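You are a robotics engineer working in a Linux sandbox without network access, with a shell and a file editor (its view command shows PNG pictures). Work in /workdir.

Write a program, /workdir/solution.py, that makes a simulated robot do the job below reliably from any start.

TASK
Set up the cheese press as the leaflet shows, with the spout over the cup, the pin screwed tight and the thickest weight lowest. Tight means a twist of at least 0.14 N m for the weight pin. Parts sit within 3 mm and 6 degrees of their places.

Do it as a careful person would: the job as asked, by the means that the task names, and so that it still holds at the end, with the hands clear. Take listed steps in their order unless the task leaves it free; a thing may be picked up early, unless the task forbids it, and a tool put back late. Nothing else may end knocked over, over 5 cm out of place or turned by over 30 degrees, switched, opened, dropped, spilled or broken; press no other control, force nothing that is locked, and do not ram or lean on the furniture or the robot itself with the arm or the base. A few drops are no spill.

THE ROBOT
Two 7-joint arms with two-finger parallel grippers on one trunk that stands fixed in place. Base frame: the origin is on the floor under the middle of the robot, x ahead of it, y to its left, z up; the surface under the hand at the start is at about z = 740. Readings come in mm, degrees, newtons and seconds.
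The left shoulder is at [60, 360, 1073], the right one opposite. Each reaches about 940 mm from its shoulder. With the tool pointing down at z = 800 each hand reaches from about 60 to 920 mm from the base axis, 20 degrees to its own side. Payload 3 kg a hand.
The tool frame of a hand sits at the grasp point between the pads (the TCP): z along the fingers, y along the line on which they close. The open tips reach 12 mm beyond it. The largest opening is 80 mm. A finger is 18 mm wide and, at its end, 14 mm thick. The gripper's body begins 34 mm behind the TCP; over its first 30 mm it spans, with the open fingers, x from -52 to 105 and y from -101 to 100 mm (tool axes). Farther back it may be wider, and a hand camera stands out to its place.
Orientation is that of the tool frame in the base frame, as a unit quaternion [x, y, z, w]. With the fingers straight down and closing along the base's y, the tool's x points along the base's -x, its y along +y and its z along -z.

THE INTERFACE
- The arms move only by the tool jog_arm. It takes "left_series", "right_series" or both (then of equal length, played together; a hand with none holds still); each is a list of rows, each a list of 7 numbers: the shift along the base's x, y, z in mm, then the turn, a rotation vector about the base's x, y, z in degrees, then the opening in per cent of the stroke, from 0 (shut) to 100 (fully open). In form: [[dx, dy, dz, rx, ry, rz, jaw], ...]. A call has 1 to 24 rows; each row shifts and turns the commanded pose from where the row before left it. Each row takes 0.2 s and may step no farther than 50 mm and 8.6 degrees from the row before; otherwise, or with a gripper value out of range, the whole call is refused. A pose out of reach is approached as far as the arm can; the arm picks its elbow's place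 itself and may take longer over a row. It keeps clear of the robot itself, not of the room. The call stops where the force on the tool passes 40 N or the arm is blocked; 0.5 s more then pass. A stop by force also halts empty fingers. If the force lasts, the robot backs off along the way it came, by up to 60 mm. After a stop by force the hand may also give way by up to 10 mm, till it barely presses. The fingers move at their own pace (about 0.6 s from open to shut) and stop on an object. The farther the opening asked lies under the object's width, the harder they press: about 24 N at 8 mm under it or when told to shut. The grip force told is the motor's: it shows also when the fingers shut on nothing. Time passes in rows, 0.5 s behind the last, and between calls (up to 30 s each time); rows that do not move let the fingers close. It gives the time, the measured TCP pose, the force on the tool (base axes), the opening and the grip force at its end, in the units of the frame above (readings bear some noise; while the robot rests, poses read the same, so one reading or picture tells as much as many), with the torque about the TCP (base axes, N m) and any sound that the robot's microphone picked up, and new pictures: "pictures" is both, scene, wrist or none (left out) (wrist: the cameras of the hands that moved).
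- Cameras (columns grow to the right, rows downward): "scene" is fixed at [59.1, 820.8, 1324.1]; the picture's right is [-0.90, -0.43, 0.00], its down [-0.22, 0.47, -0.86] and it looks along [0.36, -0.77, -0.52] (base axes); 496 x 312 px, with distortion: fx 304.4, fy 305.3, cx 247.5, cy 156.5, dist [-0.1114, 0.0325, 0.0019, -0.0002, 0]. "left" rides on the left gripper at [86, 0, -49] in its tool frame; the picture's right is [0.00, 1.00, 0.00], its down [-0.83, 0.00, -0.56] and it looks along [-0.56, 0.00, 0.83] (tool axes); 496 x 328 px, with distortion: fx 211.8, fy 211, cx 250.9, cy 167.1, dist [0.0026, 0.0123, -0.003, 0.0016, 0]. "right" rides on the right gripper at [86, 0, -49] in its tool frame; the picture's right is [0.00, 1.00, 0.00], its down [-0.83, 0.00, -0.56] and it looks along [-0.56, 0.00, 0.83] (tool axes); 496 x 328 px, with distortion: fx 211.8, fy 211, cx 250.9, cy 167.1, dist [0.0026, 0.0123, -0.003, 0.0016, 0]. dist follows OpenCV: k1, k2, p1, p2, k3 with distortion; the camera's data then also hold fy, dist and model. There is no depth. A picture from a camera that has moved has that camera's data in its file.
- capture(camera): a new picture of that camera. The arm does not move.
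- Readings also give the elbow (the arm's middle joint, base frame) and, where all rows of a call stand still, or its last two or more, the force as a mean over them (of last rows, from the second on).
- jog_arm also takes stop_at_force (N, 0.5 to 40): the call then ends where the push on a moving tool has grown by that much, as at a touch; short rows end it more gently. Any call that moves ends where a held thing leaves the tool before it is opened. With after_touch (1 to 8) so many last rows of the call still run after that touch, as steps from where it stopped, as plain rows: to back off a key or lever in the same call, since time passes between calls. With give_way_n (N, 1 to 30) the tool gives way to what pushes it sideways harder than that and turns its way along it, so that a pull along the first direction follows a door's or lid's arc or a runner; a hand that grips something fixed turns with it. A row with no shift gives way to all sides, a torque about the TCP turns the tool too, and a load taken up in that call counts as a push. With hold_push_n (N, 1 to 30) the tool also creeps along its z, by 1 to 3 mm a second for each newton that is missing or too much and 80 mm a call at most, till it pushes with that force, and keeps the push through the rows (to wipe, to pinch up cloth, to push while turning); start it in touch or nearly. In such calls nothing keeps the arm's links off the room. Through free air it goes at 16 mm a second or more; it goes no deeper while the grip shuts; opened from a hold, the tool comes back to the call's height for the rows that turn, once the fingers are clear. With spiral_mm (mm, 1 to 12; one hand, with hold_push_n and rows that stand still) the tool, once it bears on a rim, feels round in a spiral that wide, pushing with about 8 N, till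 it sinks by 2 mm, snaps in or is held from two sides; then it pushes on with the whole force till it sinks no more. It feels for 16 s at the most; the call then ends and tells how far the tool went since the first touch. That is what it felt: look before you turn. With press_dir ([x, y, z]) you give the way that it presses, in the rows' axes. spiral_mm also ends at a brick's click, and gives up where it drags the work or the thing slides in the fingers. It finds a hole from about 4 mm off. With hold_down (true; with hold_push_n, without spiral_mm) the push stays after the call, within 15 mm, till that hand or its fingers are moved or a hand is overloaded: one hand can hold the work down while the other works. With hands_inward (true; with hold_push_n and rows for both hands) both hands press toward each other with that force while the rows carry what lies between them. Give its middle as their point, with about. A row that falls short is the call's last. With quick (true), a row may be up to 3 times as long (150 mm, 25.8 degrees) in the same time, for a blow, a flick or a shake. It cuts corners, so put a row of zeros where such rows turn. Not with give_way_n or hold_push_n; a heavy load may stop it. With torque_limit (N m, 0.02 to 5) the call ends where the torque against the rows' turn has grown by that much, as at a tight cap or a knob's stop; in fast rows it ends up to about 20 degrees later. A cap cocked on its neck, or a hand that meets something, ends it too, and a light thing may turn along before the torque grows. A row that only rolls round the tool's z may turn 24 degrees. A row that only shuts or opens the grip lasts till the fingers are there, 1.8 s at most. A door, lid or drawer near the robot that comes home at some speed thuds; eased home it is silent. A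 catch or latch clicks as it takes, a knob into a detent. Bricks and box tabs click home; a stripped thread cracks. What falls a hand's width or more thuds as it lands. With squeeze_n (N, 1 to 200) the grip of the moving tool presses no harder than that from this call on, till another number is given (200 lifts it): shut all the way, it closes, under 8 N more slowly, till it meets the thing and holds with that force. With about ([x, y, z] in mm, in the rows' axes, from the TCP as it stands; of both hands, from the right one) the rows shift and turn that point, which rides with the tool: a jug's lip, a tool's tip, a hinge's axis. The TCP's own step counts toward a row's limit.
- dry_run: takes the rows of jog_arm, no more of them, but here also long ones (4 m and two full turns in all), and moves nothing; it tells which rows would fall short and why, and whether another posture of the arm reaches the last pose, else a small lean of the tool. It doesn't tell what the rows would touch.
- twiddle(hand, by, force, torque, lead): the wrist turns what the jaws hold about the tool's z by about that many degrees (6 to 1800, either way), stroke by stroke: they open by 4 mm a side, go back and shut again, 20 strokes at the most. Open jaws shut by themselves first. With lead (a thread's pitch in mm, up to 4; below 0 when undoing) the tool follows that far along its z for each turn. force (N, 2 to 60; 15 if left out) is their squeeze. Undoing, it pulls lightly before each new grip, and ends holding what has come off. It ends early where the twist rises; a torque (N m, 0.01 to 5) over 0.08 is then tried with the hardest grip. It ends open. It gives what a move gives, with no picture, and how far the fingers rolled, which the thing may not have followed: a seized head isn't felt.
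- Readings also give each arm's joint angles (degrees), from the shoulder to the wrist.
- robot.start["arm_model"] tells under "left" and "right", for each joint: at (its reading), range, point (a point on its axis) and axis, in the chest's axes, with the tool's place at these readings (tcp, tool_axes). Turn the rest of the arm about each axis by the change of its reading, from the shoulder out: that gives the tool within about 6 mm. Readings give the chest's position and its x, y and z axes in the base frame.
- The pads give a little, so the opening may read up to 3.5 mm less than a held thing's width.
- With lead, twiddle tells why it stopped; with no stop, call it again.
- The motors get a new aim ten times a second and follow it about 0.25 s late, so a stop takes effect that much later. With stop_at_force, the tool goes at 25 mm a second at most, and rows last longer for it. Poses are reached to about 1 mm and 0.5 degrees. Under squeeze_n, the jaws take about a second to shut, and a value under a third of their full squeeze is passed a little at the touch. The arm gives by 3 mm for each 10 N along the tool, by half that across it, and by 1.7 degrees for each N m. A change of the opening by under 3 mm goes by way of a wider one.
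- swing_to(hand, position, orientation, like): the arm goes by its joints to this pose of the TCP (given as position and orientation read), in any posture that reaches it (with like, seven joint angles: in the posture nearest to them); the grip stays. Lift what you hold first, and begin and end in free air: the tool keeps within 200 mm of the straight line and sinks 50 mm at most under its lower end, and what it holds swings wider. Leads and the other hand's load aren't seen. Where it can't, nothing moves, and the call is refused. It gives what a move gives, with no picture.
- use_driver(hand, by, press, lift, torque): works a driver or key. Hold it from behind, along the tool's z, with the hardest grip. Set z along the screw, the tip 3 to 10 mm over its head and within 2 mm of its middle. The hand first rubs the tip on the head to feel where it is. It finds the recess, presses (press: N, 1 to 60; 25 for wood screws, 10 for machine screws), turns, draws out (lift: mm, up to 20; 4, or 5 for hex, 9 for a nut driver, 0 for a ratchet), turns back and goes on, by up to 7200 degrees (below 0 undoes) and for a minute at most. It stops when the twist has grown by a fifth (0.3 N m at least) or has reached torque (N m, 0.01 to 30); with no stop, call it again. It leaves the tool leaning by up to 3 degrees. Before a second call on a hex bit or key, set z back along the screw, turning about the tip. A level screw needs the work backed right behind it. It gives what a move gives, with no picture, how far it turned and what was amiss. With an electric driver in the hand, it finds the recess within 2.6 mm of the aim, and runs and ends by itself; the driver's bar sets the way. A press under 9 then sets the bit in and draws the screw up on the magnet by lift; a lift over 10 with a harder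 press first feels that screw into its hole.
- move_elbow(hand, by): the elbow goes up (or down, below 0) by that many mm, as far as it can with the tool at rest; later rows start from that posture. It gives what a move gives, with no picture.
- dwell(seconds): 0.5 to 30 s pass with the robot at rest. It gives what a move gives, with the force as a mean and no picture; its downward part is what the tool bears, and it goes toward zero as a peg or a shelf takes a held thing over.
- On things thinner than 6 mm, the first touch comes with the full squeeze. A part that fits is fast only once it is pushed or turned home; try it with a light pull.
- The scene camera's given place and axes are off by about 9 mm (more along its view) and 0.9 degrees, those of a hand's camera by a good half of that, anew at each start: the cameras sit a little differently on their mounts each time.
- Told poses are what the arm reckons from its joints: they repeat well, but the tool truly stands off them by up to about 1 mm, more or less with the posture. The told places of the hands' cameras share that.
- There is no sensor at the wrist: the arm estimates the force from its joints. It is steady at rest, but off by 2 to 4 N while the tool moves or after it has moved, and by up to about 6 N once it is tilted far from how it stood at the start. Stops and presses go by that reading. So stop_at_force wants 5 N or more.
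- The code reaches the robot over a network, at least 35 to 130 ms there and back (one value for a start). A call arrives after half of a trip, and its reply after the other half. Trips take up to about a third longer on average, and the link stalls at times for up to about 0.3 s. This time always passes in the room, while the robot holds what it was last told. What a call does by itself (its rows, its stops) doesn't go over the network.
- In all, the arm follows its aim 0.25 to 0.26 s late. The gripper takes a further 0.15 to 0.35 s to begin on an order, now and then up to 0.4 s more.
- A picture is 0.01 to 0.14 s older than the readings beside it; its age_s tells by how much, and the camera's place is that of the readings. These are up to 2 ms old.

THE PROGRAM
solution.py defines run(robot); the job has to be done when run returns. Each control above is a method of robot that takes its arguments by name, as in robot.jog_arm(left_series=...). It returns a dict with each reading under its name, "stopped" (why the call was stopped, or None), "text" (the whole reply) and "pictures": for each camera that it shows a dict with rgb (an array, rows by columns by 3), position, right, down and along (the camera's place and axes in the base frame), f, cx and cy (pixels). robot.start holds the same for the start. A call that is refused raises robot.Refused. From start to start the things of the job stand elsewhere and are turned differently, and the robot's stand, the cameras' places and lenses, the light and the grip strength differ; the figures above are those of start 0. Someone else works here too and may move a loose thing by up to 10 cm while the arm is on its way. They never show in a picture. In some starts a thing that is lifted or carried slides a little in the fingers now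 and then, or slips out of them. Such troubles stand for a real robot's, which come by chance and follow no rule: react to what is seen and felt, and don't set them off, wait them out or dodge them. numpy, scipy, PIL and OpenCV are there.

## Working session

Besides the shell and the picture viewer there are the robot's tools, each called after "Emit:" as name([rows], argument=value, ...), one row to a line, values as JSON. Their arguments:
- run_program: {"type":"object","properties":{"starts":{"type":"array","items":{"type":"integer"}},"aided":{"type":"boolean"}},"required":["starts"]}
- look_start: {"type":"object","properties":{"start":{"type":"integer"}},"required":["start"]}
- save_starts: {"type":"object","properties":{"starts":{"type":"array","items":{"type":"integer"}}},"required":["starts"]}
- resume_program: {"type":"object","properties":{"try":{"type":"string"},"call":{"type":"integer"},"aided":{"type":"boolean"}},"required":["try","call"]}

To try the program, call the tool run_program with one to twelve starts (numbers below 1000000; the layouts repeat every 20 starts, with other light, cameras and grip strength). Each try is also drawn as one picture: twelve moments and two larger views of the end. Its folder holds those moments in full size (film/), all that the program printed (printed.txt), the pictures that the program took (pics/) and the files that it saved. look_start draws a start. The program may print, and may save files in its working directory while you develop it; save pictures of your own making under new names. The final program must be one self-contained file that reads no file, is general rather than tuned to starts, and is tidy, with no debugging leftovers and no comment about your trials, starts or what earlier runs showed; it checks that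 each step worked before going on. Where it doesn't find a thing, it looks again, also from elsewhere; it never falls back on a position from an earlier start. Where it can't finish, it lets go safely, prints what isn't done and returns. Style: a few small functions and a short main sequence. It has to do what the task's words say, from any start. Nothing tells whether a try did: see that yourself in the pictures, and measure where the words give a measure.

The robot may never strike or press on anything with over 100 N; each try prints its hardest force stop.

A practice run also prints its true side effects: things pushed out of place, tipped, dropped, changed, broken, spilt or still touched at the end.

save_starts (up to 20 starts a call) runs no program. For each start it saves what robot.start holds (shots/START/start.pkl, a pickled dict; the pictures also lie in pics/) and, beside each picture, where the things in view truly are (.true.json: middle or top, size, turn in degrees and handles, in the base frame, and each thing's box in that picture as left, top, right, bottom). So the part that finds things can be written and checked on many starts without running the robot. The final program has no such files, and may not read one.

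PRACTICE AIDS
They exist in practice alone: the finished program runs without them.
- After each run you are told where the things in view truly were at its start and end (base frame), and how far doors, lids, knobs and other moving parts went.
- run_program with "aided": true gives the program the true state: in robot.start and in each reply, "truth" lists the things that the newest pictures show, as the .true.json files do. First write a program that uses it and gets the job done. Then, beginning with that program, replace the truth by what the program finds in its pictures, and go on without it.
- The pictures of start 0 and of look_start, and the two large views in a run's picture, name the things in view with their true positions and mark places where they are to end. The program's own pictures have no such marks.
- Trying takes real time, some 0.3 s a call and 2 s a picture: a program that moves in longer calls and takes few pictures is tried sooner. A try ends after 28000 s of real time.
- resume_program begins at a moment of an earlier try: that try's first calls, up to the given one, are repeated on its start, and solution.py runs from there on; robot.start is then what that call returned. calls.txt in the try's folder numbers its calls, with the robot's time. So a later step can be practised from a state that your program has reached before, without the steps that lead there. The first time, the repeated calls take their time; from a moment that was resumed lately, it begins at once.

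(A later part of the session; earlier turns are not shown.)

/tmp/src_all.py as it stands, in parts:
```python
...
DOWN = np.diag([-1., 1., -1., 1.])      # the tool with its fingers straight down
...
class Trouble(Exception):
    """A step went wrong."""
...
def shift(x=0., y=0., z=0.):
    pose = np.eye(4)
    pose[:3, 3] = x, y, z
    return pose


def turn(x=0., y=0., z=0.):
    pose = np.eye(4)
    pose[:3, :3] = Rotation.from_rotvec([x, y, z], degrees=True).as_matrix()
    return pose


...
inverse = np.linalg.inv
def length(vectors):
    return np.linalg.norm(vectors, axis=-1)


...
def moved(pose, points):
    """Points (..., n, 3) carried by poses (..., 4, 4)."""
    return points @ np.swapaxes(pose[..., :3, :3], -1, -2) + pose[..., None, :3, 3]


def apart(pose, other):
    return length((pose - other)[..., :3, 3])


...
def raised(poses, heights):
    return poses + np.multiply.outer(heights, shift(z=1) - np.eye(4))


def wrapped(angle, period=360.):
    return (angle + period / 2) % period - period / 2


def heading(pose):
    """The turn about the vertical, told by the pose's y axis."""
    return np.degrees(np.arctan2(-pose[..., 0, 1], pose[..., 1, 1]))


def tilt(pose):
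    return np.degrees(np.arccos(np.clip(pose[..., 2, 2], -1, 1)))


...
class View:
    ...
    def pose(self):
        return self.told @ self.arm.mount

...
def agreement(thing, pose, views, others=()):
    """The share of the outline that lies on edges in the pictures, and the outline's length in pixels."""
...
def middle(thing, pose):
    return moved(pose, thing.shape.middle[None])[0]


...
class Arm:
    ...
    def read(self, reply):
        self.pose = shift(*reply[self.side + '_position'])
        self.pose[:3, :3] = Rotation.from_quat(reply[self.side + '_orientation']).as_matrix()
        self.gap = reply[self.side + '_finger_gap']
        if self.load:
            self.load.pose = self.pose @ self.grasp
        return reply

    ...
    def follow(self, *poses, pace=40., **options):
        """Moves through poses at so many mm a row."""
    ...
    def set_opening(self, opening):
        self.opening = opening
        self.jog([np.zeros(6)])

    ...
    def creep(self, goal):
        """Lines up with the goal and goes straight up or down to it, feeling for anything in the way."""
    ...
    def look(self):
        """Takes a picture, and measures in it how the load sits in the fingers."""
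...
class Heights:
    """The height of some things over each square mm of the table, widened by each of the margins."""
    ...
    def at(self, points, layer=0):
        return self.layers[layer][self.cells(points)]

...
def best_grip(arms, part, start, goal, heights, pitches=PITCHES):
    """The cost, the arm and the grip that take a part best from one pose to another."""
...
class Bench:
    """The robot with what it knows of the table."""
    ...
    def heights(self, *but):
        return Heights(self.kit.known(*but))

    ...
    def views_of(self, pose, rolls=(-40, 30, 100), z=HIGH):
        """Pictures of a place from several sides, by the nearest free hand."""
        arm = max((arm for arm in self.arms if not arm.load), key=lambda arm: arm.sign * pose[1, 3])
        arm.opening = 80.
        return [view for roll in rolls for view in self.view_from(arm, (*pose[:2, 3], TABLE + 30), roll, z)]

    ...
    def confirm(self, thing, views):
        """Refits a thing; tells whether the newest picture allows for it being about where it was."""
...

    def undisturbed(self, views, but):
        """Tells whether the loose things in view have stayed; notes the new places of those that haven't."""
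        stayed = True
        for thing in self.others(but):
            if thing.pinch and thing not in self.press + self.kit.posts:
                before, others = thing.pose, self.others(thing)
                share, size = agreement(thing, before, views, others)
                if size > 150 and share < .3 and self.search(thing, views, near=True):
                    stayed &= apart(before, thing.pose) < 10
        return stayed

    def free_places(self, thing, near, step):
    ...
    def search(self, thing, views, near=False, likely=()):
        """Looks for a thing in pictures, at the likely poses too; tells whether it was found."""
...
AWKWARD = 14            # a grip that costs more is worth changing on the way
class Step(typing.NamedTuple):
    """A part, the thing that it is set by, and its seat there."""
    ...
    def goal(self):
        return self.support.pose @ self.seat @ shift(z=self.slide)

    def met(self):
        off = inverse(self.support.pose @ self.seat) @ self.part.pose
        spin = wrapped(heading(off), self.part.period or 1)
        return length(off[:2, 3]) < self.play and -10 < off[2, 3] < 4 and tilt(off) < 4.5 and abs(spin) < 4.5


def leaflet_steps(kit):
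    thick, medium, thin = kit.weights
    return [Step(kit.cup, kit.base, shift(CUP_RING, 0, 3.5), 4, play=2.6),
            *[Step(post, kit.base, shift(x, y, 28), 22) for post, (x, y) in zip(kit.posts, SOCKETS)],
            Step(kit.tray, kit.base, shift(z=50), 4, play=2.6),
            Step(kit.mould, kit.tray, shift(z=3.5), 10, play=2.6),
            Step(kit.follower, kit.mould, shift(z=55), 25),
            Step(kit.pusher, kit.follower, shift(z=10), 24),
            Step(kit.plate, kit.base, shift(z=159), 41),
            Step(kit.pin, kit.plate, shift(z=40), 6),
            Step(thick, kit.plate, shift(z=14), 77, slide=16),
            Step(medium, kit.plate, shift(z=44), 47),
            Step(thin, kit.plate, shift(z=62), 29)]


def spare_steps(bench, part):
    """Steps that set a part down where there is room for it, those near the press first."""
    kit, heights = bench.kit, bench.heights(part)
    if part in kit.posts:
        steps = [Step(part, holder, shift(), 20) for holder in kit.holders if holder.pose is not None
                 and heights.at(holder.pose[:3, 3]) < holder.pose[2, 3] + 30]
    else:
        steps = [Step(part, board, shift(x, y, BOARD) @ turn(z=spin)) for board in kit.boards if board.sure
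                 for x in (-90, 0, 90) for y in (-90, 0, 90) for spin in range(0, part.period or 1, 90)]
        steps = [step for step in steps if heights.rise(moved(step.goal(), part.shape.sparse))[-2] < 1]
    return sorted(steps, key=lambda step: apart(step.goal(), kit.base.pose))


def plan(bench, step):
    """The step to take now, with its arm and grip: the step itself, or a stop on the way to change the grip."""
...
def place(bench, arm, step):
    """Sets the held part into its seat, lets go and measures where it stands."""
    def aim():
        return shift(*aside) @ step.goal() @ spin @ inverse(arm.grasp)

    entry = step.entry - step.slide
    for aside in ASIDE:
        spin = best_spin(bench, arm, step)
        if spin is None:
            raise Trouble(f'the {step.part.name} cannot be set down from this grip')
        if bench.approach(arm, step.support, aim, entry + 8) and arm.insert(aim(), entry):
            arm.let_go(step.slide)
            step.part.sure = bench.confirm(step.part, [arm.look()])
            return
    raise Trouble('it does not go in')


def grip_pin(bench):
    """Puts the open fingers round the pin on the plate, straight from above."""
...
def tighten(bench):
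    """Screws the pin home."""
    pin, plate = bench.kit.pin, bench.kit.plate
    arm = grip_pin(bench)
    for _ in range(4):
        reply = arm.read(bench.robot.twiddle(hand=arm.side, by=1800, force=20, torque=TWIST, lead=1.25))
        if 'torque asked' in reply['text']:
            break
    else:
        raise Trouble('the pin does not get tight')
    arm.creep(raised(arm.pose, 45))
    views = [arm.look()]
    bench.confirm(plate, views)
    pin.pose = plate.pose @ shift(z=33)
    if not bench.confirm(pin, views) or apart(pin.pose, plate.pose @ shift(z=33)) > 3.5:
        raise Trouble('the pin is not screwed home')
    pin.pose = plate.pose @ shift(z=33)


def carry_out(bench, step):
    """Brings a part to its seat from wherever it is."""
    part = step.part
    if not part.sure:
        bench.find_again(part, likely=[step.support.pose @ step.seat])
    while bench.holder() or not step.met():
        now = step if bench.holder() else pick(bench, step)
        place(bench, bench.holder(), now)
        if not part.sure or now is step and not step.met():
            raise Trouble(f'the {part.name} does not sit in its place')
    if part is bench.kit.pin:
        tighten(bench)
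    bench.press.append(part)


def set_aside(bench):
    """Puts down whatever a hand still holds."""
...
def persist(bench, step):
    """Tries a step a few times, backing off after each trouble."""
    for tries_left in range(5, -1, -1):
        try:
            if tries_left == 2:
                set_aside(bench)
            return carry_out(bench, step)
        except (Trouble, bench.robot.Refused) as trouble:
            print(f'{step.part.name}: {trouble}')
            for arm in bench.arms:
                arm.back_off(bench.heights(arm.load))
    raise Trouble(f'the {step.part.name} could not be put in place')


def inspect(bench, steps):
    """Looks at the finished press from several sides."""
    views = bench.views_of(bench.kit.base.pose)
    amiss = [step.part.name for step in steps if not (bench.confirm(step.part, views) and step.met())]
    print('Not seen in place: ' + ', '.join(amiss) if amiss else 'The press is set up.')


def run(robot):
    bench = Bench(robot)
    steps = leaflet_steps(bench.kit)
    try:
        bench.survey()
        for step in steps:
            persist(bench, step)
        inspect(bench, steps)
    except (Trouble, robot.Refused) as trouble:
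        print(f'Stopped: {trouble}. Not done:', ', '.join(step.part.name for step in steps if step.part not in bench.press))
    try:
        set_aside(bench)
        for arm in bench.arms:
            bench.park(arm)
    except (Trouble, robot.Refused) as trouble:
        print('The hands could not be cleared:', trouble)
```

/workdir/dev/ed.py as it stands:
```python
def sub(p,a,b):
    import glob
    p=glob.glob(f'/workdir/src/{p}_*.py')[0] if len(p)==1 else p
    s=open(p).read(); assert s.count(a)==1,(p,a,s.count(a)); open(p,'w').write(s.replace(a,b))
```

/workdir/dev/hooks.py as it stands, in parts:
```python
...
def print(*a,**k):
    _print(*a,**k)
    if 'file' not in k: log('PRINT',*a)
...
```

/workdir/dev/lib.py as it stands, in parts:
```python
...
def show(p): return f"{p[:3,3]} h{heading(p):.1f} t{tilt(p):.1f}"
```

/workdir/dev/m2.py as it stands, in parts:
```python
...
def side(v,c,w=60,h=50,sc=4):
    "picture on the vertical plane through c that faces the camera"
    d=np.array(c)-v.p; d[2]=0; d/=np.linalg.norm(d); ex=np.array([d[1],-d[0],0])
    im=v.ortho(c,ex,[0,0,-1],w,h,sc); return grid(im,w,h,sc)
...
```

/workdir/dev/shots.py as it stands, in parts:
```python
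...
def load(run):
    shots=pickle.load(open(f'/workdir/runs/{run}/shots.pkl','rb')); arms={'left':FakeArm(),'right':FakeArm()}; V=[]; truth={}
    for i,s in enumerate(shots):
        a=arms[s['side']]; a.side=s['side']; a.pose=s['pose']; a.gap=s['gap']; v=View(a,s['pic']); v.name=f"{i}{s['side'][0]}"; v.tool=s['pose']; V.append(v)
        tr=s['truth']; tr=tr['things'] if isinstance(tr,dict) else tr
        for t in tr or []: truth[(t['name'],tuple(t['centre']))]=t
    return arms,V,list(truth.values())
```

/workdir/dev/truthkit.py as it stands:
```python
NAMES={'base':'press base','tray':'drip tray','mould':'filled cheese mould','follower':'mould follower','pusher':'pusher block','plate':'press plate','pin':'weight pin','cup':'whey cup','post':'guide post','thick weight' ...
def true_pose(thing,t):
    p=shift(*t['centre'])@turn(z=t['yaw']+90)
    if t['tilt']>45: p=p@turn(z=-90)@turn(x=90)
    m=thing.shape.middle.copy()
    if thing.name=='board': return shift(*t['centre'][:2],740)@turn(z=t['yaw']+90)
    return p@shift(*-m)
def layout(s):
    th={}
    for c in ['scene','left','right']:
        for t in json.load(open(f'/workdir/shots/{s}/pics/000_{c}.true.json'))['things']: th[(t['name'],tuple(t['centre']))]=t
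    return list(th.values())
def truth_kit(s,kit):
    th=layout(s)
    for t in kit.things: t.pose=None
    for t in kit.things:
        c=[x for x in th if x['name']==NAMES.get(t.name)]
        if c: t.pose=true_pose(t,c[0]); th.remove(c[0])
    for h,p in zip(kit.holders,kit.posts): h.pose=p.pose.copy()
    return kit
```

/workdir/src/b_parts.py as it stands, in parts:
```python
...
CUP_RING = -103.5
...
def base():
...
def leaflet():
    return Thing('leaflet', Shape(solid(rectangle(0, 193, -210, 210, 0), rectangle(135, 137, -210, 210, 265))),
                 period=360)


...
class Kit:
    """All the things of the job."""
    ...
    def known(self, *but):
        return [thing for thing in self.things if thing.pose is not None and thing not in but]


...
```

```bash
cd /workdir && cat > dev/end.py <<'EOF'
"""end truth from the last pictures' truth of aided runs, in the true base frame"""
import pickle,sys,glob,numpy as np
np.set_printoptions(precision=1,suppress=True,linewidth=200)
for r in sorted(sum([glob.glob(f'/workdir/runs/{a}*') for a in sys.argv[1:]],[])):
    S=pickle.load(open(r+'/shots.pkl','rb')); T={}
    for s in S[-3:]:
        tr=s['truth'] or []
        for n in {x['name'] for x in tr}:
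            c=[x for x in tr if x['name']==n]
            if len(c)>=len(T.get(n,[])): T[n]=c
    if 'press base' not in T: print(r,'no base'); continue
    b=T['press base'][0]; a=np.radians(b['yaw']+90); R=np.array([[np.cos(a),np.sin(a)],[-np.sin(a),np.cos(a)]])
    def loc(x): return R@(np.array(x['centre'][:2])-b['centre'][:2])-[34.5,0]
    out=[]
    for n,want,z in [('whey cup',(-103.5,0),765),('drip tray',(-18,0),800),('filled cheese mould',(0,0),834),('mould follower',(0,0),866),('pusher block',(0,0),879),('press plate',(0,0),922),('weight pin',(0,0),962),('thick weight',(0,0),928),('medium weight',(0,0),952),('thin weight',(0,0),967)]:
        if n not in T: out.append(n.split()[-1]+' ?'); continue
        x=T[n][0]; d=np.linalg.norm(loc(x)-want)
        out.append(f"{n.split()[-1 if 'weight' not in n or 'pin' in n else 0]} {d:.1f}"+(f"/z{x['centre'][2]-z:+.0f}" if x['centre'][2]!=z else '')+(f"/t{x['tilt']}" if x['tilt'] else '')+(f"/y{(x['yaw']-b['yaw']+90)%180-90:.0f}" if n in('drip tray','press plate') else ''))
    out.append('posts '+','.join(f"{np.linalg.norm(abs(loc(x))-[45,75]):.1f}"+(f"/t{x['tilt']}" if x['tilt'] else '')+(f"/z{x['centre'][2]-854:+.0f}" if x['centre'][2]!=854 else '') for x in T.get('guide post',[])))
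    print(r.split('/')[-1],' '.join(out))
EOF
python3 dev/end.py 014; python3 -c "
import pickle;S=pickle.load(open('/workdir/runs/014_start6/shots.pkl','rb'));print(S[-1]['truth'][:3])"; grep -h twiddle runs/014*/log.txt | cut -c1-420 | head
```

```text
014_start1 cup 1.1 tray 2.1/y0 mould 2.8 follower 3.8 block 3.8 plate 1.3/y-3 pin 1.3 thick 0.5 medium 1.3 thin 1.3 posts 1.2/t1,2.1/t1,2.8/t2,2.1/t1
014_start10 cup 0.6 tray 1.0/y0 mould 1.9 follower 1.9 block 2.9 plate 1.0/y-1 pin 1.0 thick 1.7 medium 1.7 thin 0.9 posts 1.6/t1,1.3/t1,1.9/t1,0.6
014_start12 cup 1.0 tray 1.1/y0 mould 1.1 follower 1.1 block 1.1 plate 2.1/y0 pin 130.2/z-193 thick 477.1/z-165 medium 238.8/z-203 thin 342.2/z-221 posts 0.5,0.5,1.1/t1,1.1/t1
014_start17 cup 1.0 tray 2.1/y0 mould 3.0 follower 3.0 block 3.0 plate 0.5/y-2 pin 0.5 thick 1.5 medium 0.5 thin 1.1 posts 0.5/t1,1.5/t2,1.8/t1,1.1/t1
014_start6 cup 1.3 tray 1.4/y-1 mould 1.7 follower 2.6 block 2.6 plate 0.8/y-2 pin 0.6 thick 1.6 medium 0.6 thin 0.6 posts 2.0/t1,2.7/t1,1.4/t1,2.3/t1
014_start8 cup 1.3 tray 1.3/y0 mould 2.7 follower 3.4 block 4.1 plate 1.3/y-3 pin 0.5 thick 0.5 medium 1.3 thin 1.3 posts 1.5/t1,1.3/t1,2.2/t2,2.0/t2
[{'name': 'press base', 'centre': [470.0, -128.0, 767.0], 'size': [190.0, 205.0, 54.0], 'yaw': -1.0, 'tilt': 0, 'foot_top_z': [740.0, 794.0]}, {'name': 'guide post', 'centre': [398.0, -46.0, 854.0], 'size': [14.0, 14.0, 172.0], 'yaw': -80.0, 'tilt': 1, 'foot_top_z': [768.0, 940.0]}, {'name': 'guide post', 'centre': [548.0, -52.0, 854.0], 'size': [14.0, 14.0, 172.0], 'yaw': -103.0, 'tilt': 1, 'foot_top_z': [768.0, 940.0]}]
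[376 683s 1543r]    twiddle {'hand': 'right', 'by': 1800, 'force': 20, 'torque': 0.3, 'lead': 1.25} STOP None [605.4, -31.7, 978.1] F [0.3, -0.5, 1.4] T [0.24, 0.04, -0.12] gap 37.4 fingers rolled: 990.0 | strokes: 7
[377 745s 1676r]    twiddle {'hand': 'right', 'by': 1800, 'force': 20, 'torque': 0.3, 'lead': 1.25} STOP None [606.0, -31.7, 974.5] F [0.0, -0.7, 2.0] T [0.23, 0.03, -0.14] gap 37.4 fingers rolled: 910.0 | strokes: 6
[378 783s 1768r]    twiddle {'hand': 'right', 'by': 1800, 'force': 20, 'torque': 0.3, 'lead': 1.25} STOP the twist at the wrist rose to the torque asked for [607.1, -31.5, 973.4] F [-0.7, 0.3, -0.9] T [-0.03, -0.11, -0.16] gap 37.1 fingers rolled: 288.0 | strokes: 4 | stopped: the twist at the wrist rose to the torque asked for
[387 704s 1569r]    twiddle {'hand': 'right', 'by': 1800, 'force': 20, 'torque': 0.3, 'lead': 1.25} STOP None [431.5, -64.5, 977.8] F [0.0, 0.5, -0.2] T [-0.02, 0.06, -0.06] gap 37.4 fingers rolled: 1000.0 | strokes: 7
[388 767s 1705r]    twiddle {'hand': 'right', 'by': 1800, 'force': 20, 'torque': 0.3, 'lead': 1.25} STOP None [432.4, -65.6, 976.4] F [-0.2, 0.1, 0.4] T [0.01, -0.03, 0.15] gap 37.4 fingers rolled: 900.0 | strokes: 6
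[389 805s 1793r]    twiddle {'hand': 'right', 'by': 1800, 'force': 20, 'torque': 0.3, 'lead': 1.25} STOP the twist at the wrist rose to the torque asked for [431.6, -65.9, 977.1] F [-1.3, 1.7, 0.6] T [-0.29, 0.17, 0.08] gap 37.4 fingers rolled: 287.0 | strokes: 4 | stopped: the twist at the wrist rose to the torque asked for
[361 673s 1491r]    twiddle {'hand': 'right', 'by': 1800, 'force': 20, 'torque': 0.3, 'lead': 1.25} STOP None [496.6, -83.7, 977.3] F [-0.1, 1.5, 1.2] T [-0.23, 0.14, 0.01] gap 37.8 fingers rolled: 990.0 | strokes: 7
[362 735s 1622r]    twiddle {'hand': 'right', 'by': 1800, 'force': 20, 'torque': 0.3, 'lead': 1.25} STOP None [495.9, -82.8, 974.6] F [1.5, 2.1, 0.4] T [-0.33, 0.24, 0.04] gap 37.8 fingers rolled: 900.0 | strokes: 6
[363 771s 1703r]    twiddle {'hand': 'right', 'by': 1800, 'force': 20, 'torque': 0.3, 'lead': 1.25} STOP the twist at the wrist rose to the torque asked for [495.7, -82.5, 974.4] F [-0.2, 0.5, -0.4] T [-0.14, 0.11, 0.01] gap 37.5 fingers rolled: 268.0 | strokes: 4 | stopped: the twist at the wrist rose to the torque asked for
[373 655s 1386r]    twiddle {'hand': 'right', 'by': 1800, 'force': 20, 'torque': 0.3, 'lead': 1.25} STOP None [470.0, -93.8, 978.9] F [-0.9, -0.3, 0.9] T [0.02, 0.02, -0.03] gap 37.4 fingers rolled: 1000.0 | strokes: 7
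```

```bash
cd /workdir && for r in runs/014*; do echo $r; grep -E 'confirm (plate|pin)|twiddle|STEP|confirm base' $r/log.txt | sed -n '/STEP pin/,/STEP medium/p' | cut -c1-150; done
```

```text
runs/014_start1
[331 538s 1247r] STEP pin (robot calls took 1020r)
[344 560s 1277r]   #82 confirm pin True [ 698.8 -493.5  751.9] h92.5 t90.3 d [-0.3 -0.1 -0.2] 0.87 185 err=[-1.  -1.5 -0.2] tilt 90
[347 580s 1317r]   #83 confirm pin True [ 699.4 -494.1  751.8] h92.6 t90.3 d [ 0.7 -0.6 -0.1] 0.85 187 err=[-0.3 -2.  -0.3] tilt 90
[350 583s 1324r]   #84 confirm pin True [ 699.4 -493.8  751.5] h92.6 t90.2 d [-0.   0.3 -0.3] 0.88 270 err=[-0.3 -1.8 -0.6] tilt 90
[358 597s 1352r]   #85 confirm plate True [606.4 -31.2 898.8] h-178.9 t0.2 d [-0.4 -0.6 -0.1] 0.80 780 err=[ 0.5 -0.3 -0.2] tilt 0 yaw -0.9
[361 600s 1359r]   #86 confirm plate True [606.3 -31.2 898.7] h-178.8 t0.3 d [-0.1 -0.  -0.1] 0.80 932 err=[ 0.4 -0.3 -0.3] tilt 0 yaw -0.8
[368 609s 1379r]   #87 confirm pin True [606.8 -32.2 940.7] h-113.9 t0.0 d [ 0.2 -0.1  0.4] 0.84 344 err=[ 0.8 -1.2  0.7] tilt 0
[370 612s 1384r]   #88 confirm plate True [606.5 -31.4 898.4] h-178.4 t0.3 d [ 0.2 -0.2 -0.3] 0.92 1173 err=[ 0.5 -0.5 -0.6] tilt 0 yaw -0.4
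[373 616s 1389r]   #89 confirm plate True [606.6 -31.6 898.5] h-178.4 t0.2 d [ 0.1 -0.2  0. ] 0.91 1359 err=[ 0.6 -0.7 -0.5] tilt 0 yaw -0.4
[376 683s 1543r]    twiddle {'hand': 'right', 'by': 1800, 'force': 20, 'torque': 0.3, 'lead': 1.25} STOP None [605.4, -31.7, 978.1] F [0.3, -0.5, 1.4]
[377 745s 1676r]    twiddle {'hand': 'right', 'by': 1800, 'force': 20, 'torque': 0.3, 'lead': 1.25} STOP None [606.0, -31.7, 974.5] F [0.0, -0.7, 2.0]
[378 783s 1768r]    twiddle {'hand': 'right', 'by': 1800, 'force': 20, 'torque': 0.3, 'lead': 1.25} STOP the twist at the wrist rose to the torque ask
[380 786s 1774r]   #90 confirm plate True [607.4 -31.6 897.9] h179.2 t0.2 d [ 0.8  0.  -0.6] 0.77 1473 err=[ 0.4 -0.7 -1.1] tilt 0 yaw 0.2
[380 786s 1774r]   #90 confirm pin True [608.2 -31.5 931.1] h179.2 t0.0 d [0.8 0.2 0.3] 0.82 266 err=[ 1.2 -0.5 -1.9] tilt 0
[380 786s 1774r] STEP thick weight (robot calls took 1535r)
[393 807s 1813r]   #93 confirm plate True [607.3 -31.2 897.9] h179.2 t0.2 d [-0.1  0.4  0. ] 0.91 1032 err=[ 0.3 -0.3 -1.1] tilt 0 yaw 0.2
[396 810s 1822r]   #94 confirm plate True [607.3 -31.3 897.9] h179.2 t0.2 d [-0.  -0.1  0. ] 0.88 1163 err=[ 0.2 -0.4 -1.1] tilt 0 yaw 0.2
[404 824s 1846r] STEP medium weight (robot calls took 1605r)
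runs/014_start10
[350 586s 1325r] STEP pin (robot calls took 1102r)
[355 597s 1342r]   #82 confirm pin True [ 706.3 -488.7  739.8] h0.0 t0.0 d [-0.1  0.6 -0.2] 0.90 173 err=[ 0.3  0.3 -0.2] tilt 0
[358 600s 1347r]   #83 confirm pin True [ 706.2 -488.7  740.2] h0.0 t0.0 d [-0.1 -0.   0.4] 0.78 216 err=[0.2 0.3 0.2] tilt 0
[361 603s 1352r]   #84 confirm pin True [ 706.1 -488.7  740.4] h0.0 t0.0 d [-0.1 -0.   0.2] 0.80 294 err=[0.1 0.3 0.4] tilt 0
[368 616s 1379r]   #85 confirm plate True [433.6 -65.6 898.9] h-87.4 t0.0 d [ 1.2 -0.   0.2] 0.93 1055 err=[ 0.6  0.4 -0.1] tilt 0 yaw -0.4
[371 620s 1387r]   #86 confirm plate True [433.5 -65.6 899. ] h-87.4 t0.0 d [-0.  -0.1  0.1] 0.92 1134 err=[ 0.5  0.4 -0. ] tilt 0 yaw -0.4
[378 629s 1407r]   #87 confirm pin True [433.8 -64.9 940.1] h47.6 t0.0 d [ 0.9  0.3 -0.6] 0.80 226 err=[0.8 1.1 0.1] tilt 0
[381 631s 1411r]   #88 confirm plate True [433.6 -65.2 899. ] h-87.4 t0.0 d [ 0.   0.4 -0. ] 0.93 974 err=[ 0.6  0.8 -0. ] tilt 0 yaw -0.4
[384 634s 1418r]   #89 confirm plate True [433.6 -65.1 899. ] h-87.4 t0.0 d [-0.   0.1  0. ] 0.91 1044 err=[ 0.6  0.9 -0. ] tilt 0 yaw -0.4
[387 704s 1569r]    twiddle {'hand': 'right', 'by': 1800, 'force': 20, 'torque': 0.3, 'lead': 1.25} STOP None [431.5, -64.5, 977.8] F [0.0, 0.5, -0.2]
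[388 767s 1705r]    twiddle {'hand': 'right', 'by': 1800, 'force': 20, 'torque': 0.3, 'lead': 1.25} STOP None [432.4, -65.6, 976.4] F [-0.2, 0.1, 0.4]
[389 805s 1793r]    twiddle {'hand': 'right', 'by': 1800, 'force': 20, 'torque': 0.3, 'lead': 1.25} STOP the twist at the wrist rose to the torque ask
[391 808s 1798r]   #90 confirm plate True [433.5 -65.2 898.9] h-88.5 t0.1 d [-0.1 -0.1 -0.1] 0.92 1182 err=[ 0.5  0.8 -0.1] tilt 0 yaw -0.5
[391 808s 1798r]   #90 confirm pin True [434.4 -65.  932.1] h-88.5 t0.0 d [1.  0.2 0.2] 0.85 263 err=[ 1.4  1.  -0.9] tilt 0
[391 808s 1798r] STEP thick weight (robot calls took 1574r)
[404 829s 1840r]   #93 confirm plate True [433.1 -65.1 899. ] h-88.5 t0.1 d [-0.4  0.1  0. ] 0.93 772 err=[ 0.1  0.9 -0. ] tilt 0 yaw -0.5
[407 833s 1848r]   #94 confirm plate True [433.2 -65.3 898.9] h-88.5 t0.1 d [ 0.  -0.1 -0.1] 0.91 927 err=[ 0.1  0.7 -0.1] tilt 0 yaw -0.5
[415 847s 1876r] STEP medium weight (robot calls took 1650r)
runs/014_start12
[354 616s 1360r] STEP pin (robot calls took 1126r)
runs/014_start17
[323 550s 1231r] STEP pin (robot calls took 1004r)
[328 562s 1245r]   #78 confirm pin True [ 260.9 -508.9  741. ] h0.0 t0.0 d [0. 0. 0.] 0.79 118 err=[0.9 1.1 1. ] tilt 0
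[332 569s 1253r]   #79 confirm pin True [ 260.6 -509.5  740.1] h0.0 t0.0 d [-0.2 -0.6 -0.9] 0.84 195 err=[0.6 0.5 0.1] tilt 0
[335 573s 1258r]   #80 confirm pin True [ 260.7 -509.2  740.5] h0.0 t0.1 d [0.1 0.3 0.4] 0.76 272 err=[0.7 0.8 0.5] tilt 0
[342 586s 1282r]   #81 confirm plate True [497.4 -83.3 899.4] h0.5 t0.1 d [ 0.8  0.4 -0.4] 0.94 958 err=[0.4 0.7 0.4] tilt 0 yaw -0.5
[345 590s 1291r]   #82 confirm plate True [497.5 -83.3 899.2] h0.5 t0.1 d [ 0.  -0.  -0.3] 0.92 1019 err=[0.5 0.7 0.2] tilt 0 yaw -0.5
[352 600s 1314r]   #83 confirm pin True [497.7 -84.  940.1] h65.3 t0.0 d [ 0.5 -0.  -0.5] 0.79 207 err=[0.7 1.  0.1] tilt 0
[355 602s 1319r]   #84 confirm plate True [497.9 -83.9 898.9] h0.5 t0.1 d [ 0.4 -0.6 -0.3] 0.90 1177 err=[ 0.9  1.1 -0.1] tilt 0 yaw 0.5
[358 606s 1325r]   #85 confirm plate True [497.7 -83.8 899. ] h0.5 t0.2 d [-0.2  0.1  0.1] 0.83 1380 err=[ 0.7  1.2 -0. ] tilt 0 yaw 0.5
[361 673s 1491r]    twiddle {'hand': 'right', 'by': 1800, 'force': 20, 'torque': 0.3, 'lead': 1.25} STOP None [496.6, -83.7, 977.3] F [-0.1, 1.5, 1.2]
[362 735s 1622r]    twiddle {'hand': 'right', 'by': 1800, 'force': 20, 'torque': 0.3, 'lead': 1.25} STOP None [495.9, -82.8, 974.6] F [1.5, 2.1, 0.4] 
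[363 771s 1703r]    twiddle {'hand': 'right', 'by': 1800, 'force': 20, 'torque': 0.3, 'lead': 1.25} STOP the twist at the wrist rose to the torque ask
[365 774s 1708r]   #86 confirm plate True [496.7 -81.4 898.8] h-1.8 t0.2 d [-1.   2.4 -0.2] 0.89 1042 err=[-0.4  0.6 -0.2] tilt 0 yaw 0.2
[365 774s 1708r]   #86 confirm pin True [496.9 -81.2 932.7] h-1.8 t0.0 d [0.3 0.3 0.9] 0.84 277 err=[-0.1  0.8 -0.3] tilt 0
[365 774s 1708r] STEP thick weight (robot calls took 1480r)
[378 797s 1748r]   #89 confirm plate True [497.  -81.3 898.9] h-1.8 t0.2 d [0.4 0.1 0.1] 0.94 963 err=[ 0.   0.7 -0.1] tilt 0 yaw 0.2
[381 800s 1755r]   #90 confirm plate True [497.1 -81.4 899. ] h-1.8 t0.2 d [ 0.  -0.1  0.1] 0.93 1142 err=[ 0.   0.6 -0. ] tilt 0 yaw 0.2
[389 815s 1784r] STEP medium weight (robot calls took 1554r)
runs/014_start6
[336 543s 1156r] STEP pin (robot calls took 949r)
[341 554s 1172r]   #78 confirm pin True [ 706.2 -424.4  740.6] h-0.0 t0.0 d [0.4 0.8 0.2] 0.87 174 err=[0.2 0.6 0.6] tilt 0
[344 558s 1176r]   #79 confirm pin True [ 706.2 -424.4  740.3] h0.0 t0.1 d [ 0.   0.  -0.3] 0.81 212 err=[0.2 0.6 0.3] tilt 0
[347 561s 1180r]   #80 confirm pin True [ 706.  -424.3  740.6] h0.0 t0.0 d [-0.2  0.1  0.2] 0.81 293 err=[-0.   0.7  0.6] tilt 0
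[354 573s 1201r]   #81 confirm plate True [470.9 -93.2 899.5] h-91.5 t0.1 d [0.5 0.3 0.5] 0.92 1024 err=[-0.1  0.8  0.5] tilt 0 yaw 0.5
[357 576s 1207r]   #82 confirm plate True [470.9 -93.1 899.4] h-91.5 t0.1 d [ 0.1  0.1 -0.1] 0.92 1092 err=[-0.   0.9  0.4] tilt 0 yaw 0.5
[364 586s 1222r]   #83 confirm pin True [471.1 -92.8 940.4] h28.3 t0.0 d [ 1.1  0.4 -0.7] 0.84 224 err=[0.2 1.2 0.4] tilt 0
[367 588s 1226r]   #84 confirm plate True [470.5 -93.3 899.6] h-91.6 t0.1 d [-0.4 -0.2  0.2] 0.90 976 err=[-0.4  0.7  0.6] tilt 0 yaw 0.4
[370 591s 1231r]   #85 confirm plate True [470.6 -93.3 899.5] h-91.6 t0.2 d [ 0.1  0.1 -0.1] 0.91 1024 err=[-0.3  0.8  0.5] tilt 0 yaw 0.4
[373 655s 1386r]    twiddle {'hand': 'right', 'by': 1800, 'force': 20, 'torque': 0.3, 'lead': 1.25} STOP None [470.0, -93.8, 978.9] F [-0.9, -0.3, 0.9
[374 715s 1516r]    twiddle {'hand': 'right', 'by': 1800, 'force': 20, 'torque': 0.3, 'lead': 1.25} STOP None [470.3, -93.5, 976.3] F [-1.0, -1.5, -1.
[375 749s 1584r]    twiddle {'hand': 'right', 'by': 1800, 'force': 20, 'torque': 0.3, 'lead': 1.25} STOP the twist at the wrist rose to the torque ask
[377 752s 1588r]   #86 confirm plate True [470.3 -93.3 899.6] h-93.5 t0.2 d [-0.4 -0.1  0.1] 0.88 1438 err=[0.3 0.7 0.6] tilt 0 yaw -0.5
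[377 752s 1588r]   #86 confirm pin True [470.7 -92.4 933.2] h-93.5 t0.0 d [0.3 0.8 0.6] 0.81 264 err=[0.7 1.6 0.2] tilt 0
[377 752s 1588r] STEP thick weight (robot calls took 1379r)
[390 774s 1626r]   #89 confirm plate True [470.2 -93.6 899.7] h-93.5 t0.2 d [-0.  -0.3  0.1] 0.89 775 err=[0.3 0.5 0.7] tilt 0 yaw -0.5
[393 778s 1633r]   #90 confirm plate True [470.3 -93.5 899.8] h-93.5 t0.3 d [0.  0.1 0.1] 0.90 914 err=[0.4 0.5 0.8] tilt 0 yaw -0.5
[401 792s 1661r] STEP medium weight (robot calls took 1450r)
runs/014_start8
[375 635s 1311r] STEP pin (robot calls took 1089r)
[388 657s 1345r]   #92 confirm pin True [ 625.  -452.6  751.4] h90.2 t90.0 d [-0.6 56.5 -0.2] 0.77 181 err=[-0.9  0.4 -0.6] tilt 90
[391 677s 1383r]   #93 confirm pin True [ 625.8 -452.8  751.4] h90.3 t90.0 d [ 0.9 -0.2 -0. ] 0.84 176 err=[-0.   0.2 -0.6] tilt 90
[394 681s 1388r]   #94 confirm pin True [ 625.8 -452.6  751.2] h90.3 t90.1 d [-0.1  0.2 -0.2] 0.86 252 err=[-0.1  0.4 -0.9] tilt 90
[402 696s 1419r]   #95 confirm plate True [702.6  34.1 897. ] h2.6 t0.2 d [-2.  -0.5 -2.2] 0.79 826 err=[-1.3  0.1 -2. ] tilt 0 yaw -0.4
[405 699s 1425r]   #96 confirm plate True [703.1  34.1 896.8] h3.0 t0.3 d [ 0.5 -0.  -0.1] 0.75 1063 err=[-0.8  0.1 -2.2] tilt 0 yaw -0.0
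[412 709s 1443r]   #97 confirm pin True [702.6  33.4 938.8] h-116.8 t0.0 d [-0.7 -0.4 -0.1] 0.87 307 err=[-0.4  0.4 -1.2] tilt 0
[417 722s 1460r]   #98 confirm plate True [704.   33.9 899.1] h2.7 t0.2 d [ 0.8 -0.2  2.3] 0.96 1184 err=[1.  0.8 0.1] tilt 0 yaw -0.3
[420 725s 1465r]   #99 confirm plate True [704.   34.1 899.4] h2.8 t0.2 d [0.  0.2 0.3] 0.92 1343 err=[1.  1.  0.4] tilt 0 yaw -0.2
[423 792s 1603r]    twiddle {'hand': 'left', 'by': 1800, 'force': 20, 'torque': 0.3, 'lead': 1.25} STOP None [703.9, 34.1, 980.7] F [-0.7, -2.2, -1.4]
[424 852s 1742r]    twiddle {'hand': 'left', 'by': 1800, 'force': 20, 'torque': 0.3, 'lead': 1.25} STOP None [703.2, 34.5, 977.3] F [-1.0, -0.6, -1.7]
[425 877s 1803r]    twiddle {'hand': 'left', 'by': 1800, 'force': 20, 'torque': 0.3, 'lead': 1.25} STOP the twist at the wrist rose to the torque aske
[427 879s 1808r]   #100 confirm plate True [704.   34.7 899.3] h0.0 t0.1 d [-0.   0.7 -0.2] 0.85 1410 err=[-0.  -0.3  0.3] tilt 0 yaw 0.0
[427 879s 1808r]   #100 confirm pin True [703.8  34.7 933.3] h0.0 t0.0 d [-0.2  0.1  1. ] 0.86 255 err=[-0.2 -0.3  0.3] tilt 0
[427 879s 1808r] STEP thick weight (robot calls took 1574r)
[448 918s 1874r]   #104 confirm plate True [702.8  33.1 900.7] h0.2 t0.1 d [-1.2 -1.7  1.5] 0.72 1086 err=[-1.2 -2.   1.7] tilt 0 yaw 0.2
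[451 921s 1880r]   #105 confirm plate True [703.5  35.2 897.3] h0.3 t0.1 d [ 0.7  2.1 -3.5] 0.78 1174 err=[-0.5  0.1 -1.7] tilt 0 yaw 0.3
[459 935s 1903r] STEP medium weight (robot calls took 1668r)
```

```bash
cd /workdir && python3 - <<'EOF'
exec(open('/workdir/dev/ed.py').read())
sub('f','''    def undisturbed(self, views, but):
        """Tells whether the loose things in view have stayed; notes the new places of those that haven't."""
        stayed = True
        for thing in self.others(but):
            if thing.pinch and thing not in self.press + self.kit.posts:
                before, others = thing.pose, self.others(thing)
                share, size = agreement(thing, before, views, others)
                if size > 150 and share < .3 and self.search(thing, views, near=True):
                    stayed &= apart(before, thing.pose) < 10
        return stayed
''','''    def missing(self, thing, views):
        """Tells whether the pictures should show the thing at its pose, but don't."""
        share, size = agreement(thing, thing.pose, views, self.others(thing))
        return size > 150 and share < .3

    def undisturbed(self, views, but):
        """Tells whether the loose things in view have stayed; notes the new places of those that haven't."""
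        stayed = True
        for thing in self.others(but):
            if thing.pinch and thing not in self.press + self.kit.posts and self.missing(thing, views):
                before = thing.pose
                self.search(thing, views, near=True)
                stayed &= apart(before, thing.pose) < 10
        return stayed
''')
sub('g','''            Step(kit.tray, kit.base, shift(z=50), 4, play=2.6),
            Step(kit.mould, kit.tray, shift(z=3.5), 10, play=2.6),''','''            Step(kit.tray, kit.base, shift(z=50), 4, play=2),
            Step(kit.mould, kit.base, shift(z=53.5), 10, play=1.8),''')
sub('g',"shift(CUP_RING, 0, 3.5), 4, play=2.6)","shift(CUP_RING, 0, 3.5), 4, play=2.4)")
sub('g','''"""Steps that set a part down where there is room for it, those near the press first."""''','''"""Steps that set a part down where there is room for it, those at a handy distance from the press first."""''')
sub('g',"key=lambda step: apart(step.goal(), kit.base.pose))","key=lambda step: abs(apart(step.goal(), kit.base.pose) - 280))")
sub('g','''            step.part.sure = bench.confirm(step.part, [arm.look()])
            return
''','''            views = [arm.look()]
            step.part.sure = bench.confirm(step.part, views)
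            bench.confirm(bench.kit.base, views)
            return
''')
sub('g','''    arm.creep(raised(arm.pose, 45))
    views = [arm.look()]
    bench.confirm(plate, views)
    pin.pose = plate.pose @ shift(z=33)
    if not bench.confirm(pin, views) or apart(pin.pose, plate.pose @ shift(z=33)) > 3.5:
        raise Trouble('the pin is not screwed home')
    pin.pose = plate.pose @ shift(z=33)
''','''    arm.creep(raised(arm.pose, 45))
    views = [arm.look()]
    bench.confirm(plate, views)
    pin.pose = plate.pose @ shift(z=33)
    if not bench.confirm(pin, views) or apart(pin.pose, plate.pose @ shift(z=33)) > 3.5:
        raise Trouble('the pin is not screwed home')
    pin.pose = plate.pose @ shift(z=33)


def square_plate(bench):
    """Turns the plate back by the little that the screwing took it along, which rights the posts."""
    plate = bench.kit.plate
    arm = grip_pin(bench)
    twist = turn(z=np.clip(wrapped(heading(bench.kit.base.pose) - heading(plate.pose), 180), 0, 3))
    arm.set_opening(0)
    arm.follow(arm.pose @ inverse(twist))
    arm.set_opening(bench.kit.pin.pinch[3])
    plate.pose = plate.pose @ twist
    arm.creep(raised(arm.pose, 45))
''')
sub('g','''    if part is bench.kit.pin:
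        tighten(bench)
    bench.press.append(part)
''','''    if part is bench.kit.pin and step.support is bench.kit.plate:
        tighten(bench)
        square_plate(bench)
''')
sub('g','''    """Tries a step a few times, backing off after each trouble."""
    for tries_left in range(5, -1, -1):
        try:
            if tries_left == 2:
                set_aside(bench)
            return carry_out(bench, step)
''','''    """Tries a step a few times, backing off after each trouble."""
    for tried in range(6):
        try:
            if tried == 3:
                set_aside(bench)
            return carry_out(bench, step._replace(play=step.play + .25 * tried))
''')
sub('g','''def inspect(bench, steps):
    """Looks at the finished press from several sides."""
    views = bench.views_of(bench.kit.base.pose)
    amiss = [step.part.name for step in steps if not (bench.confirm(step.part, views) and step.met())]
    print('Not seen in place: ' + ', '.join(amiss) if amiss else 'The press is set up.')
''','''def make_room(bench, step, part):
    """Moves a part that is needed later, if it would be hard to reach once the step is done."""
    def cost(start, goal, heights):
        return best_grip(bench.arms, part, start, goal, heights)[0]

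    built = copy.copy(step.part)
    built.pose = step.goal()
    if part.sure and length((part.pose - built.pose)[:2, 3]) < 240:
        now, then = bench.heights(part), Heights(bench.kit.known(part, step.part) + [built])
        if cost(part.pose, part.pose, then) > max(AWKWARD, cost(part.pose, part.pose, now) + 8):
            for stop in spare_steps(bench, part):
                if cost(stop.goal(), stop.goal(), then) < AWKWARD - 4 and np.isfinite(cost(part.pose, stop.goal(), now)):
                    return persist(bench, stop)


def inspect(bench):
    """Looks at the finished press from several sides."""
    views = bench.views_of(bench.kit.base.pose)
    bench.confirm(bench.kit.base, views)
    amiss = [part.name for part in bench.press if bench.missing(part, views)]
    print('Not seen in place: ' + ', '.join(amiss) if amiss else 'The press is set up.')
''')
sub('g','''        for step in steps:
            persist(bench, step)
        inspect(bench, steps)
''','''        for number, step in enumerate(steps, 1):
            for later in steps[number:]:
                make_room(bench, step, later.part)
            persist(bench, step)
            bench.press.append(step.part)
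        inspect(bench)
''')
EOF
cat > dev/t_plan.py <<'EOF'
exec(open('/workdir/dev/lib.py').read()); exec(open('/workdir/dev/truthkit.py').read())
KIT=Kit(); J=float(sys.argv[1]); Kit=lambda:KIT
def persist(B,step):
    while True:
        now,arm,g=plan(B,step); c=best_grip([arm],step.part,step.part.pose,now.goal(),B.heights(step.part))[0]
        out.append(('' if now.support in B.press else 'SPARE:')+f"{step.part.name[:5]} {c:.1f}{arm.side[0]}/{tilt(g@DOWN):.0f}")
        step.part.pose=now.support.pose@now.seat
        if now is step: break
for s in map(int,sys.argv[2:]):
    rng=np.random.default_rng(s)
    B=Bench(types.SimpleNamespace(start=pickle.load(open(f'/workdir/shots/{s%20}/start.pkl','rb')))); kit=KIT
    truth_kit(s%20,kit); P0=kit.base.pose
    for t in kit.things: t.sure=t.pose is not None
    if kit.leaflet.pose is None: kit.leaflet.pose=shift(moved(P0,kit.base.shape.middle[None])[0,0]+200,P0[1,3],740)@turn(z=5)
    steps=leaflet_steps(kit); t0=time.time(); out=[]
    for n,step in enumerate(steps,1):
        part=step.part
        if part.pose is None: out.append(part.name+' unseen'); part.pose=step.goal(); B.press.append(part); continue
        try:
            for later in steps[n:]: make_room(B,step,later.part)
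            if J and part.name!='post':
                H=B.heights(part)
                for _ in range(50):
                    a=rng.uniform(0,7); P=shift(J*np.cos(a),J*np.sin(a))@part.pose
                    if Heights(kit.known(part,*kit.boards)).at(moved(P,part.shape.sparse),3).max()<=740: P[2,3]=max(P[2,3],H.at(moved(P,part.shape.sparse)).max()); part.pose=P; break
            persist(B,step)
        except Trouble as e: out.append(f'NONE {part.name} {part.pose[:2,3].round()}'); part.pose=step.goal()
        B.press.append(part)
        if part is kit.pin: part.pose=P0@shift(z=192)
    print(s,' '.join(out),round(time.time()-t0),flush=True)
EOF
export OMP_NUM_THREADS=1; (timeout 560 python3 dev/t_plan.py 0 12 0 1 2 3 4 5 6 7 8 > /tmp/a.txt 2>&1 & timeout 560 python3 dev/t_plan.py 0 9 10 11 13 14 15 16 17 18 19 > /tmp/b.txt 2>&1; wait); cat /tmp/a.txt /tmp/b.txt
```

```text
12 cup 0.6r/0 post 0.2r/0 post 0.1r/0 post 0.1r/0 post 0.0r/0 SPARE:tray 1.4l/0 tray 3.0r/10 mould 1.3l/0 follo 1.6r/0 pushe 0.5r/0 SPARE:pin 6.4r/10 plate 0.0l/0 pin 0.1r/0 thick 0.5r/0 mediu 0.3r/0 thin  0.2r/0 50
0 cup 0.5r/0 post 0.1r/0 post 0.1r/0 post 0.1r/0 post 0.1r/0 tray 3.2l/10 mould 5.0l/10 follo 5.1r/10 pushe 0.7r/0 plate 0.1l/0 pin 1.6r/10 thick 0.3r/0 mediu 0.5r/0 thin  3.6r/10 33
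1 cup 0.8r/0 post 0.1r/0 post 0.1r/0 post 0.1r/0 post 0.0r/0 tray 7.3l/0 mould 1.2l/0 follo 1.7r/0 pushe 0.6r/0 plate 0.0l/0 pin 17.1r/42 thick 0.4r/0 mediu 0.4r/0 thin  2.4r/10 41
2 cup 0.2r/0 post 0.9r/10 post 0.1r/0 post 0.1r/0 post 0.0r/0 tray 7.4l/0 mould 1.6l/0 follo 1.6r/0 pushe 2.3r/10 plate 0.0l/0 pin 0.1r/0 thick 0.0r/0 mediu 0.4r/0 thin  0.1r/0 17
3 cup 0.6r/0 post 1.0r/10 post 0.1r/0 post 0.1r/0 post 0.0r/0 tray 5.6r/10 mould 1.6l/0 follo 1.6r/0 pushe 0.5r/0 plate 0.1l/0 pin 4.6r/20 thick 0.1r/0 mediu 0.2r/0 thin  0.5r/0 19
4 cup 0.2r/0 post 2.8r/10 post 0.2r/0 post 0.2r/0 post 0.0r/0 tray 4.0l/10 mould 1.2l/0 follo 1.6r/0 pushe 0.5r/0 plate 0.1l/0 pin 0.2r/0 thick 0.2r/0 mediu 0.2r/0 thin  0.5r/0 14
5 cup 0.1r/0 post 0.1r/0 post 0.1r/0 post 0.1r/0 post 0.0r/0 SPARE:tray 1.2r/0 tray 3.6r/10 mould 1.4l/0 follo 1.7r/0 pushe 1.2r/0 plate 0.5l/0 pin 0.5r/0 thick 0.2r/0 mediu 0.2r/0 thin  0.1r/0 29
6 cup 4.4r/10 post 0.2r/0 post 0.1r/0 post 0.6r/0 post 0.0r/0 tray 5.4l/10 mould 1.3l/0 follo 1.4r/0 pushe 0.8r/0 plate 0.2l/0 pin 0.1r/0 thick 2.4r/10 mediu 1.0r/0 thin  0.3r/0 19
7 cup 0.2r/0 post 0.1r/0 post 0.1r/0 post 0.1r/0 post 0.0r/0 tray 4.2l/10 mould 1.4l/0 follo 1.6r/0 pushe 0.9r/0 plate 0.1l/0 pin 0.3r/0 thick 0.7r/0 mediu 0.3l/0 thin  0.8r/0 31
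8 cup 0.5r/0 post 3.4r/20 post 0.3r/0 post 0.2r/0 post 0.0r/0 tray 4.4l/10 mould 1.2l/0 follo 3.8r/10 pushe 0.6r/0 plate 0.1l/0 NONE pin [ 626. -511.] thick 0.7r/0 mediu 0.1l/0 thin  0.8r/0 22
9 cup 0.2r/0 post 0.1r/0 post 0.1r/0 post 0.2r/0 post 0.1r/0 tray 4.8r/10 mould 2.0l/0 follo 1.6r/0 pushe 2.6r/10 plate 0.1l/0 pin 0.1r/0 thick 2.6r/10 mediu 2.2r/10 thin  0.2r/0 44
10 cup 0.4r/0 post 0.1r/0 post 0.7r/0 post 0.1r/0 post 0.2r/0 SPARE:tray 1.5r/0 tray 3.9r/0 mould 3.7l/10 follo 1.6r/0 pushe 0.5r/0 plate 0.1l/0 pin 0.1r/0 thick 4.6r/10 mediu 2.1r/10 thin  1.2r/0 41
11 cup 0.3r/0 post 0.1r/0 post 0.1r/0 post 0.1r/0 post 0.0r/0 tray 2.8l/10 mould 2.1l/0 follo 2.2r/0 pushe 4.2r/10 plate 0.1l/0 pin 0.0r/0 thick 1.0l/0 mediu 0.1r/0 thin  0.3r/0 26
13 cup 0.2r/0 post 0.1r/0 post 0.1r/0 post 0.1r/0 post 0.0r/0 tray 6.6l/0 mould 1.2l/0 follo 1.7r/0 pushe 0.6r/0 plate 0.0l/0 pin 0.2r/0 thick 1.2r/0 mediu 0.1r/0 thin  0.9r/0 18
14 cup 1.2l/0 post 0.1r/0 post 0.1r/0 post 0.2r/0 post 0.1r/0 tray 5.5r/10 mould 4.1l/10 follo 5.0r/10 pushe 0.7r/0 plate 0.1l/0 pin 0.1r/0 thick 0.3r/0 mediu 1.0r/0 thin  0.7r/0 35
15 cup 0.5r/0 post 0.1r/0 post 0.2r/0 post 0.2r/0 post 0.2r/0 tray 2.7l/10 mould 2.4r/0 follo 1.9r/0 pushe 2.5r/10 plate 0.2l/0 pin 0.9r/0 thick 0.2r/0 mediu 9.2r/30 thin  1.0l/0 21
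16 cup 0.1r/0 post 1.0r/10 post 0.1r/0 post 0.1r/0 post 0.0r/0 tray 6.0l/10 mould 1.4l/0 follo 5.4r/20 pushe 0.5r/0 plate 0.3l/0 pin 8.6r/30 thick 0.1r/0 mediu 0.2r/0 thin  0.1r/0 24
17 cup 0.6r/0 post 0.1r/0 post 0.2r/0 post 0.2r/0 post 0.2r/0 tray 3.2l/10 mould 6.1l/20 follo 1.6r/0 pushe 0.7r/0 plate 0.1l/0 pin 5.9r/20 thick 1.9r/10 mediu 1.3r/0 thin  0.4r/0 23
18 cup 0.2r/0 post 0.2r/0 post 0.1r/0 post 0.1r/0 post 0.0r/0 tray 5.4l/10 mould 1.7l/0 follo 2.4r/0 pushe 0.6r/0 plate 0.0l/0 pin 0.1r/0 thick 1.6r/10 mediu 0.1r/0 thin  0.2r/0 20
19 cup 0.2r/0 post 0.3r/0 post 0.1r/0 post 0.1r/0 post 0.0r/0 tray 2.9l/10 mould 1.4l/0 follo 1.6r/0 pushe 0.5r/0 plate 0.1l/0 pin 0.0r/0 thick 0.0r/0 mediu 0.1r/0 thin  1.1r/0 12
```

```bash
cd /workdir && cat > dev/t12.py <<'EOF'
exec(open('/workdir/dev/lib.py').read()); exec(open('/workdir/dev/truthkit.py').read())
KIT=Kit(); Kit=lambda:KIT
s=8
B=Bench(types.SimpleNamespace(start=pickle.load(open(f'/workdir/shots/{s%20}/start.pkl','rb')))); kit=KIT
truth_kit(s%20,kit); P0=kit.base.pose
for t in kit.things: t.sure=t.pose is not None
steps=leaflet_steps(kit)
for st in steps:
    if st.part is kit.pin: break
    st.part.pose=st.goal()
for t in kit.known(): print(t.name,show(t.pose))
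pin=kit.pin; H=B.heights(pin); c=middle(pin,pin.pose); p0=pin.pose.copy()
for a in range(0,360,30):
    P=shift(*c)@turn(z=a)@shift(*-c)@p0
    r=best_grip(B.arms,pin,P,st.goal(),H)
    print(a,P[:3,2].round(2),round(r[0],1),r[1] and (r[1].side,tilt(r[2]@DOWN).round()))
EOF
OMP_NUM_THREADS=1 python3 dev/t12.py
```

```text
base [704.2   33.79 740.  ] h3.0 t0.0
board [ 642. -272.  740.] h-0.0 t0.0
plate [704.2   33.79 899.  ] h3.0 t0.0
mould [704.2   33.79 793.5 ] h3.0 t0.0
tray [704.2   33.79 790.  ] h3.0 t0.0
follower [704.2   33.79 848.5 ] h3.0 t0.0
thick weight [ 459. -441.  745.] h117.0 t0.0
medium weight [497.  51. 740.] h148.0 t0.0
thin weight [ 738. -478.  740.] h89.0 t0.0
post [745.22 111.04 768.  ] h3.0 t0.0
post [753.07 -38.75 768.  ] h3.0 t0.0
post [655.34 106.33 768.  ] h3.0 t0.0
post [663.19 -43.46 768.  ] h3.0 t0.0
holder [ 767. -152.  748.] h-0.0 t0.0
holder [ 767. -207.  748.] h-0.0 t0.0
holder [ 767. -262.  748.] h-0.0 t0.0
holder [ 767. -317.  748.] h-0.0 t0.0
pusher [704.2   33.79 858.5 ] h3.0 t0.0
cup [600.84  28.38 743.5 ] h3.0 t0.0
pin [ 626. -511.  752.] h-180.0 t90.0
0 [-0.  1.  0.] inf None
30 [-0.5   0.87  0.  ] inf None
60 [-0.87  0.5   0.  ] inf None
90 [-1. -0.  0.] inf None
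120 [-0.87 -0.5   0.  ] 20.5 ('right', np.float64(65.0))
150 [-0.5  -0.87  0.  ] 17.1 ('right', np.float64(42.0))
180 [ 0. -1.  0.] 16.5 ('right', np.float64(42.0))
210 [ 0.5  -0.87  0.  ] 16.3 ('right', np.float64(42.0))
240 [ 0.87 -0.5   0.  ] 16.9 ('right', np.float64(42.0))
270 [1. 0. 0.] 24.2 ('right', np.float64(65.0))
300 [0.87 0.5  0.  ] inf None
330 [0.5  0.87 0.  ] inf None
```

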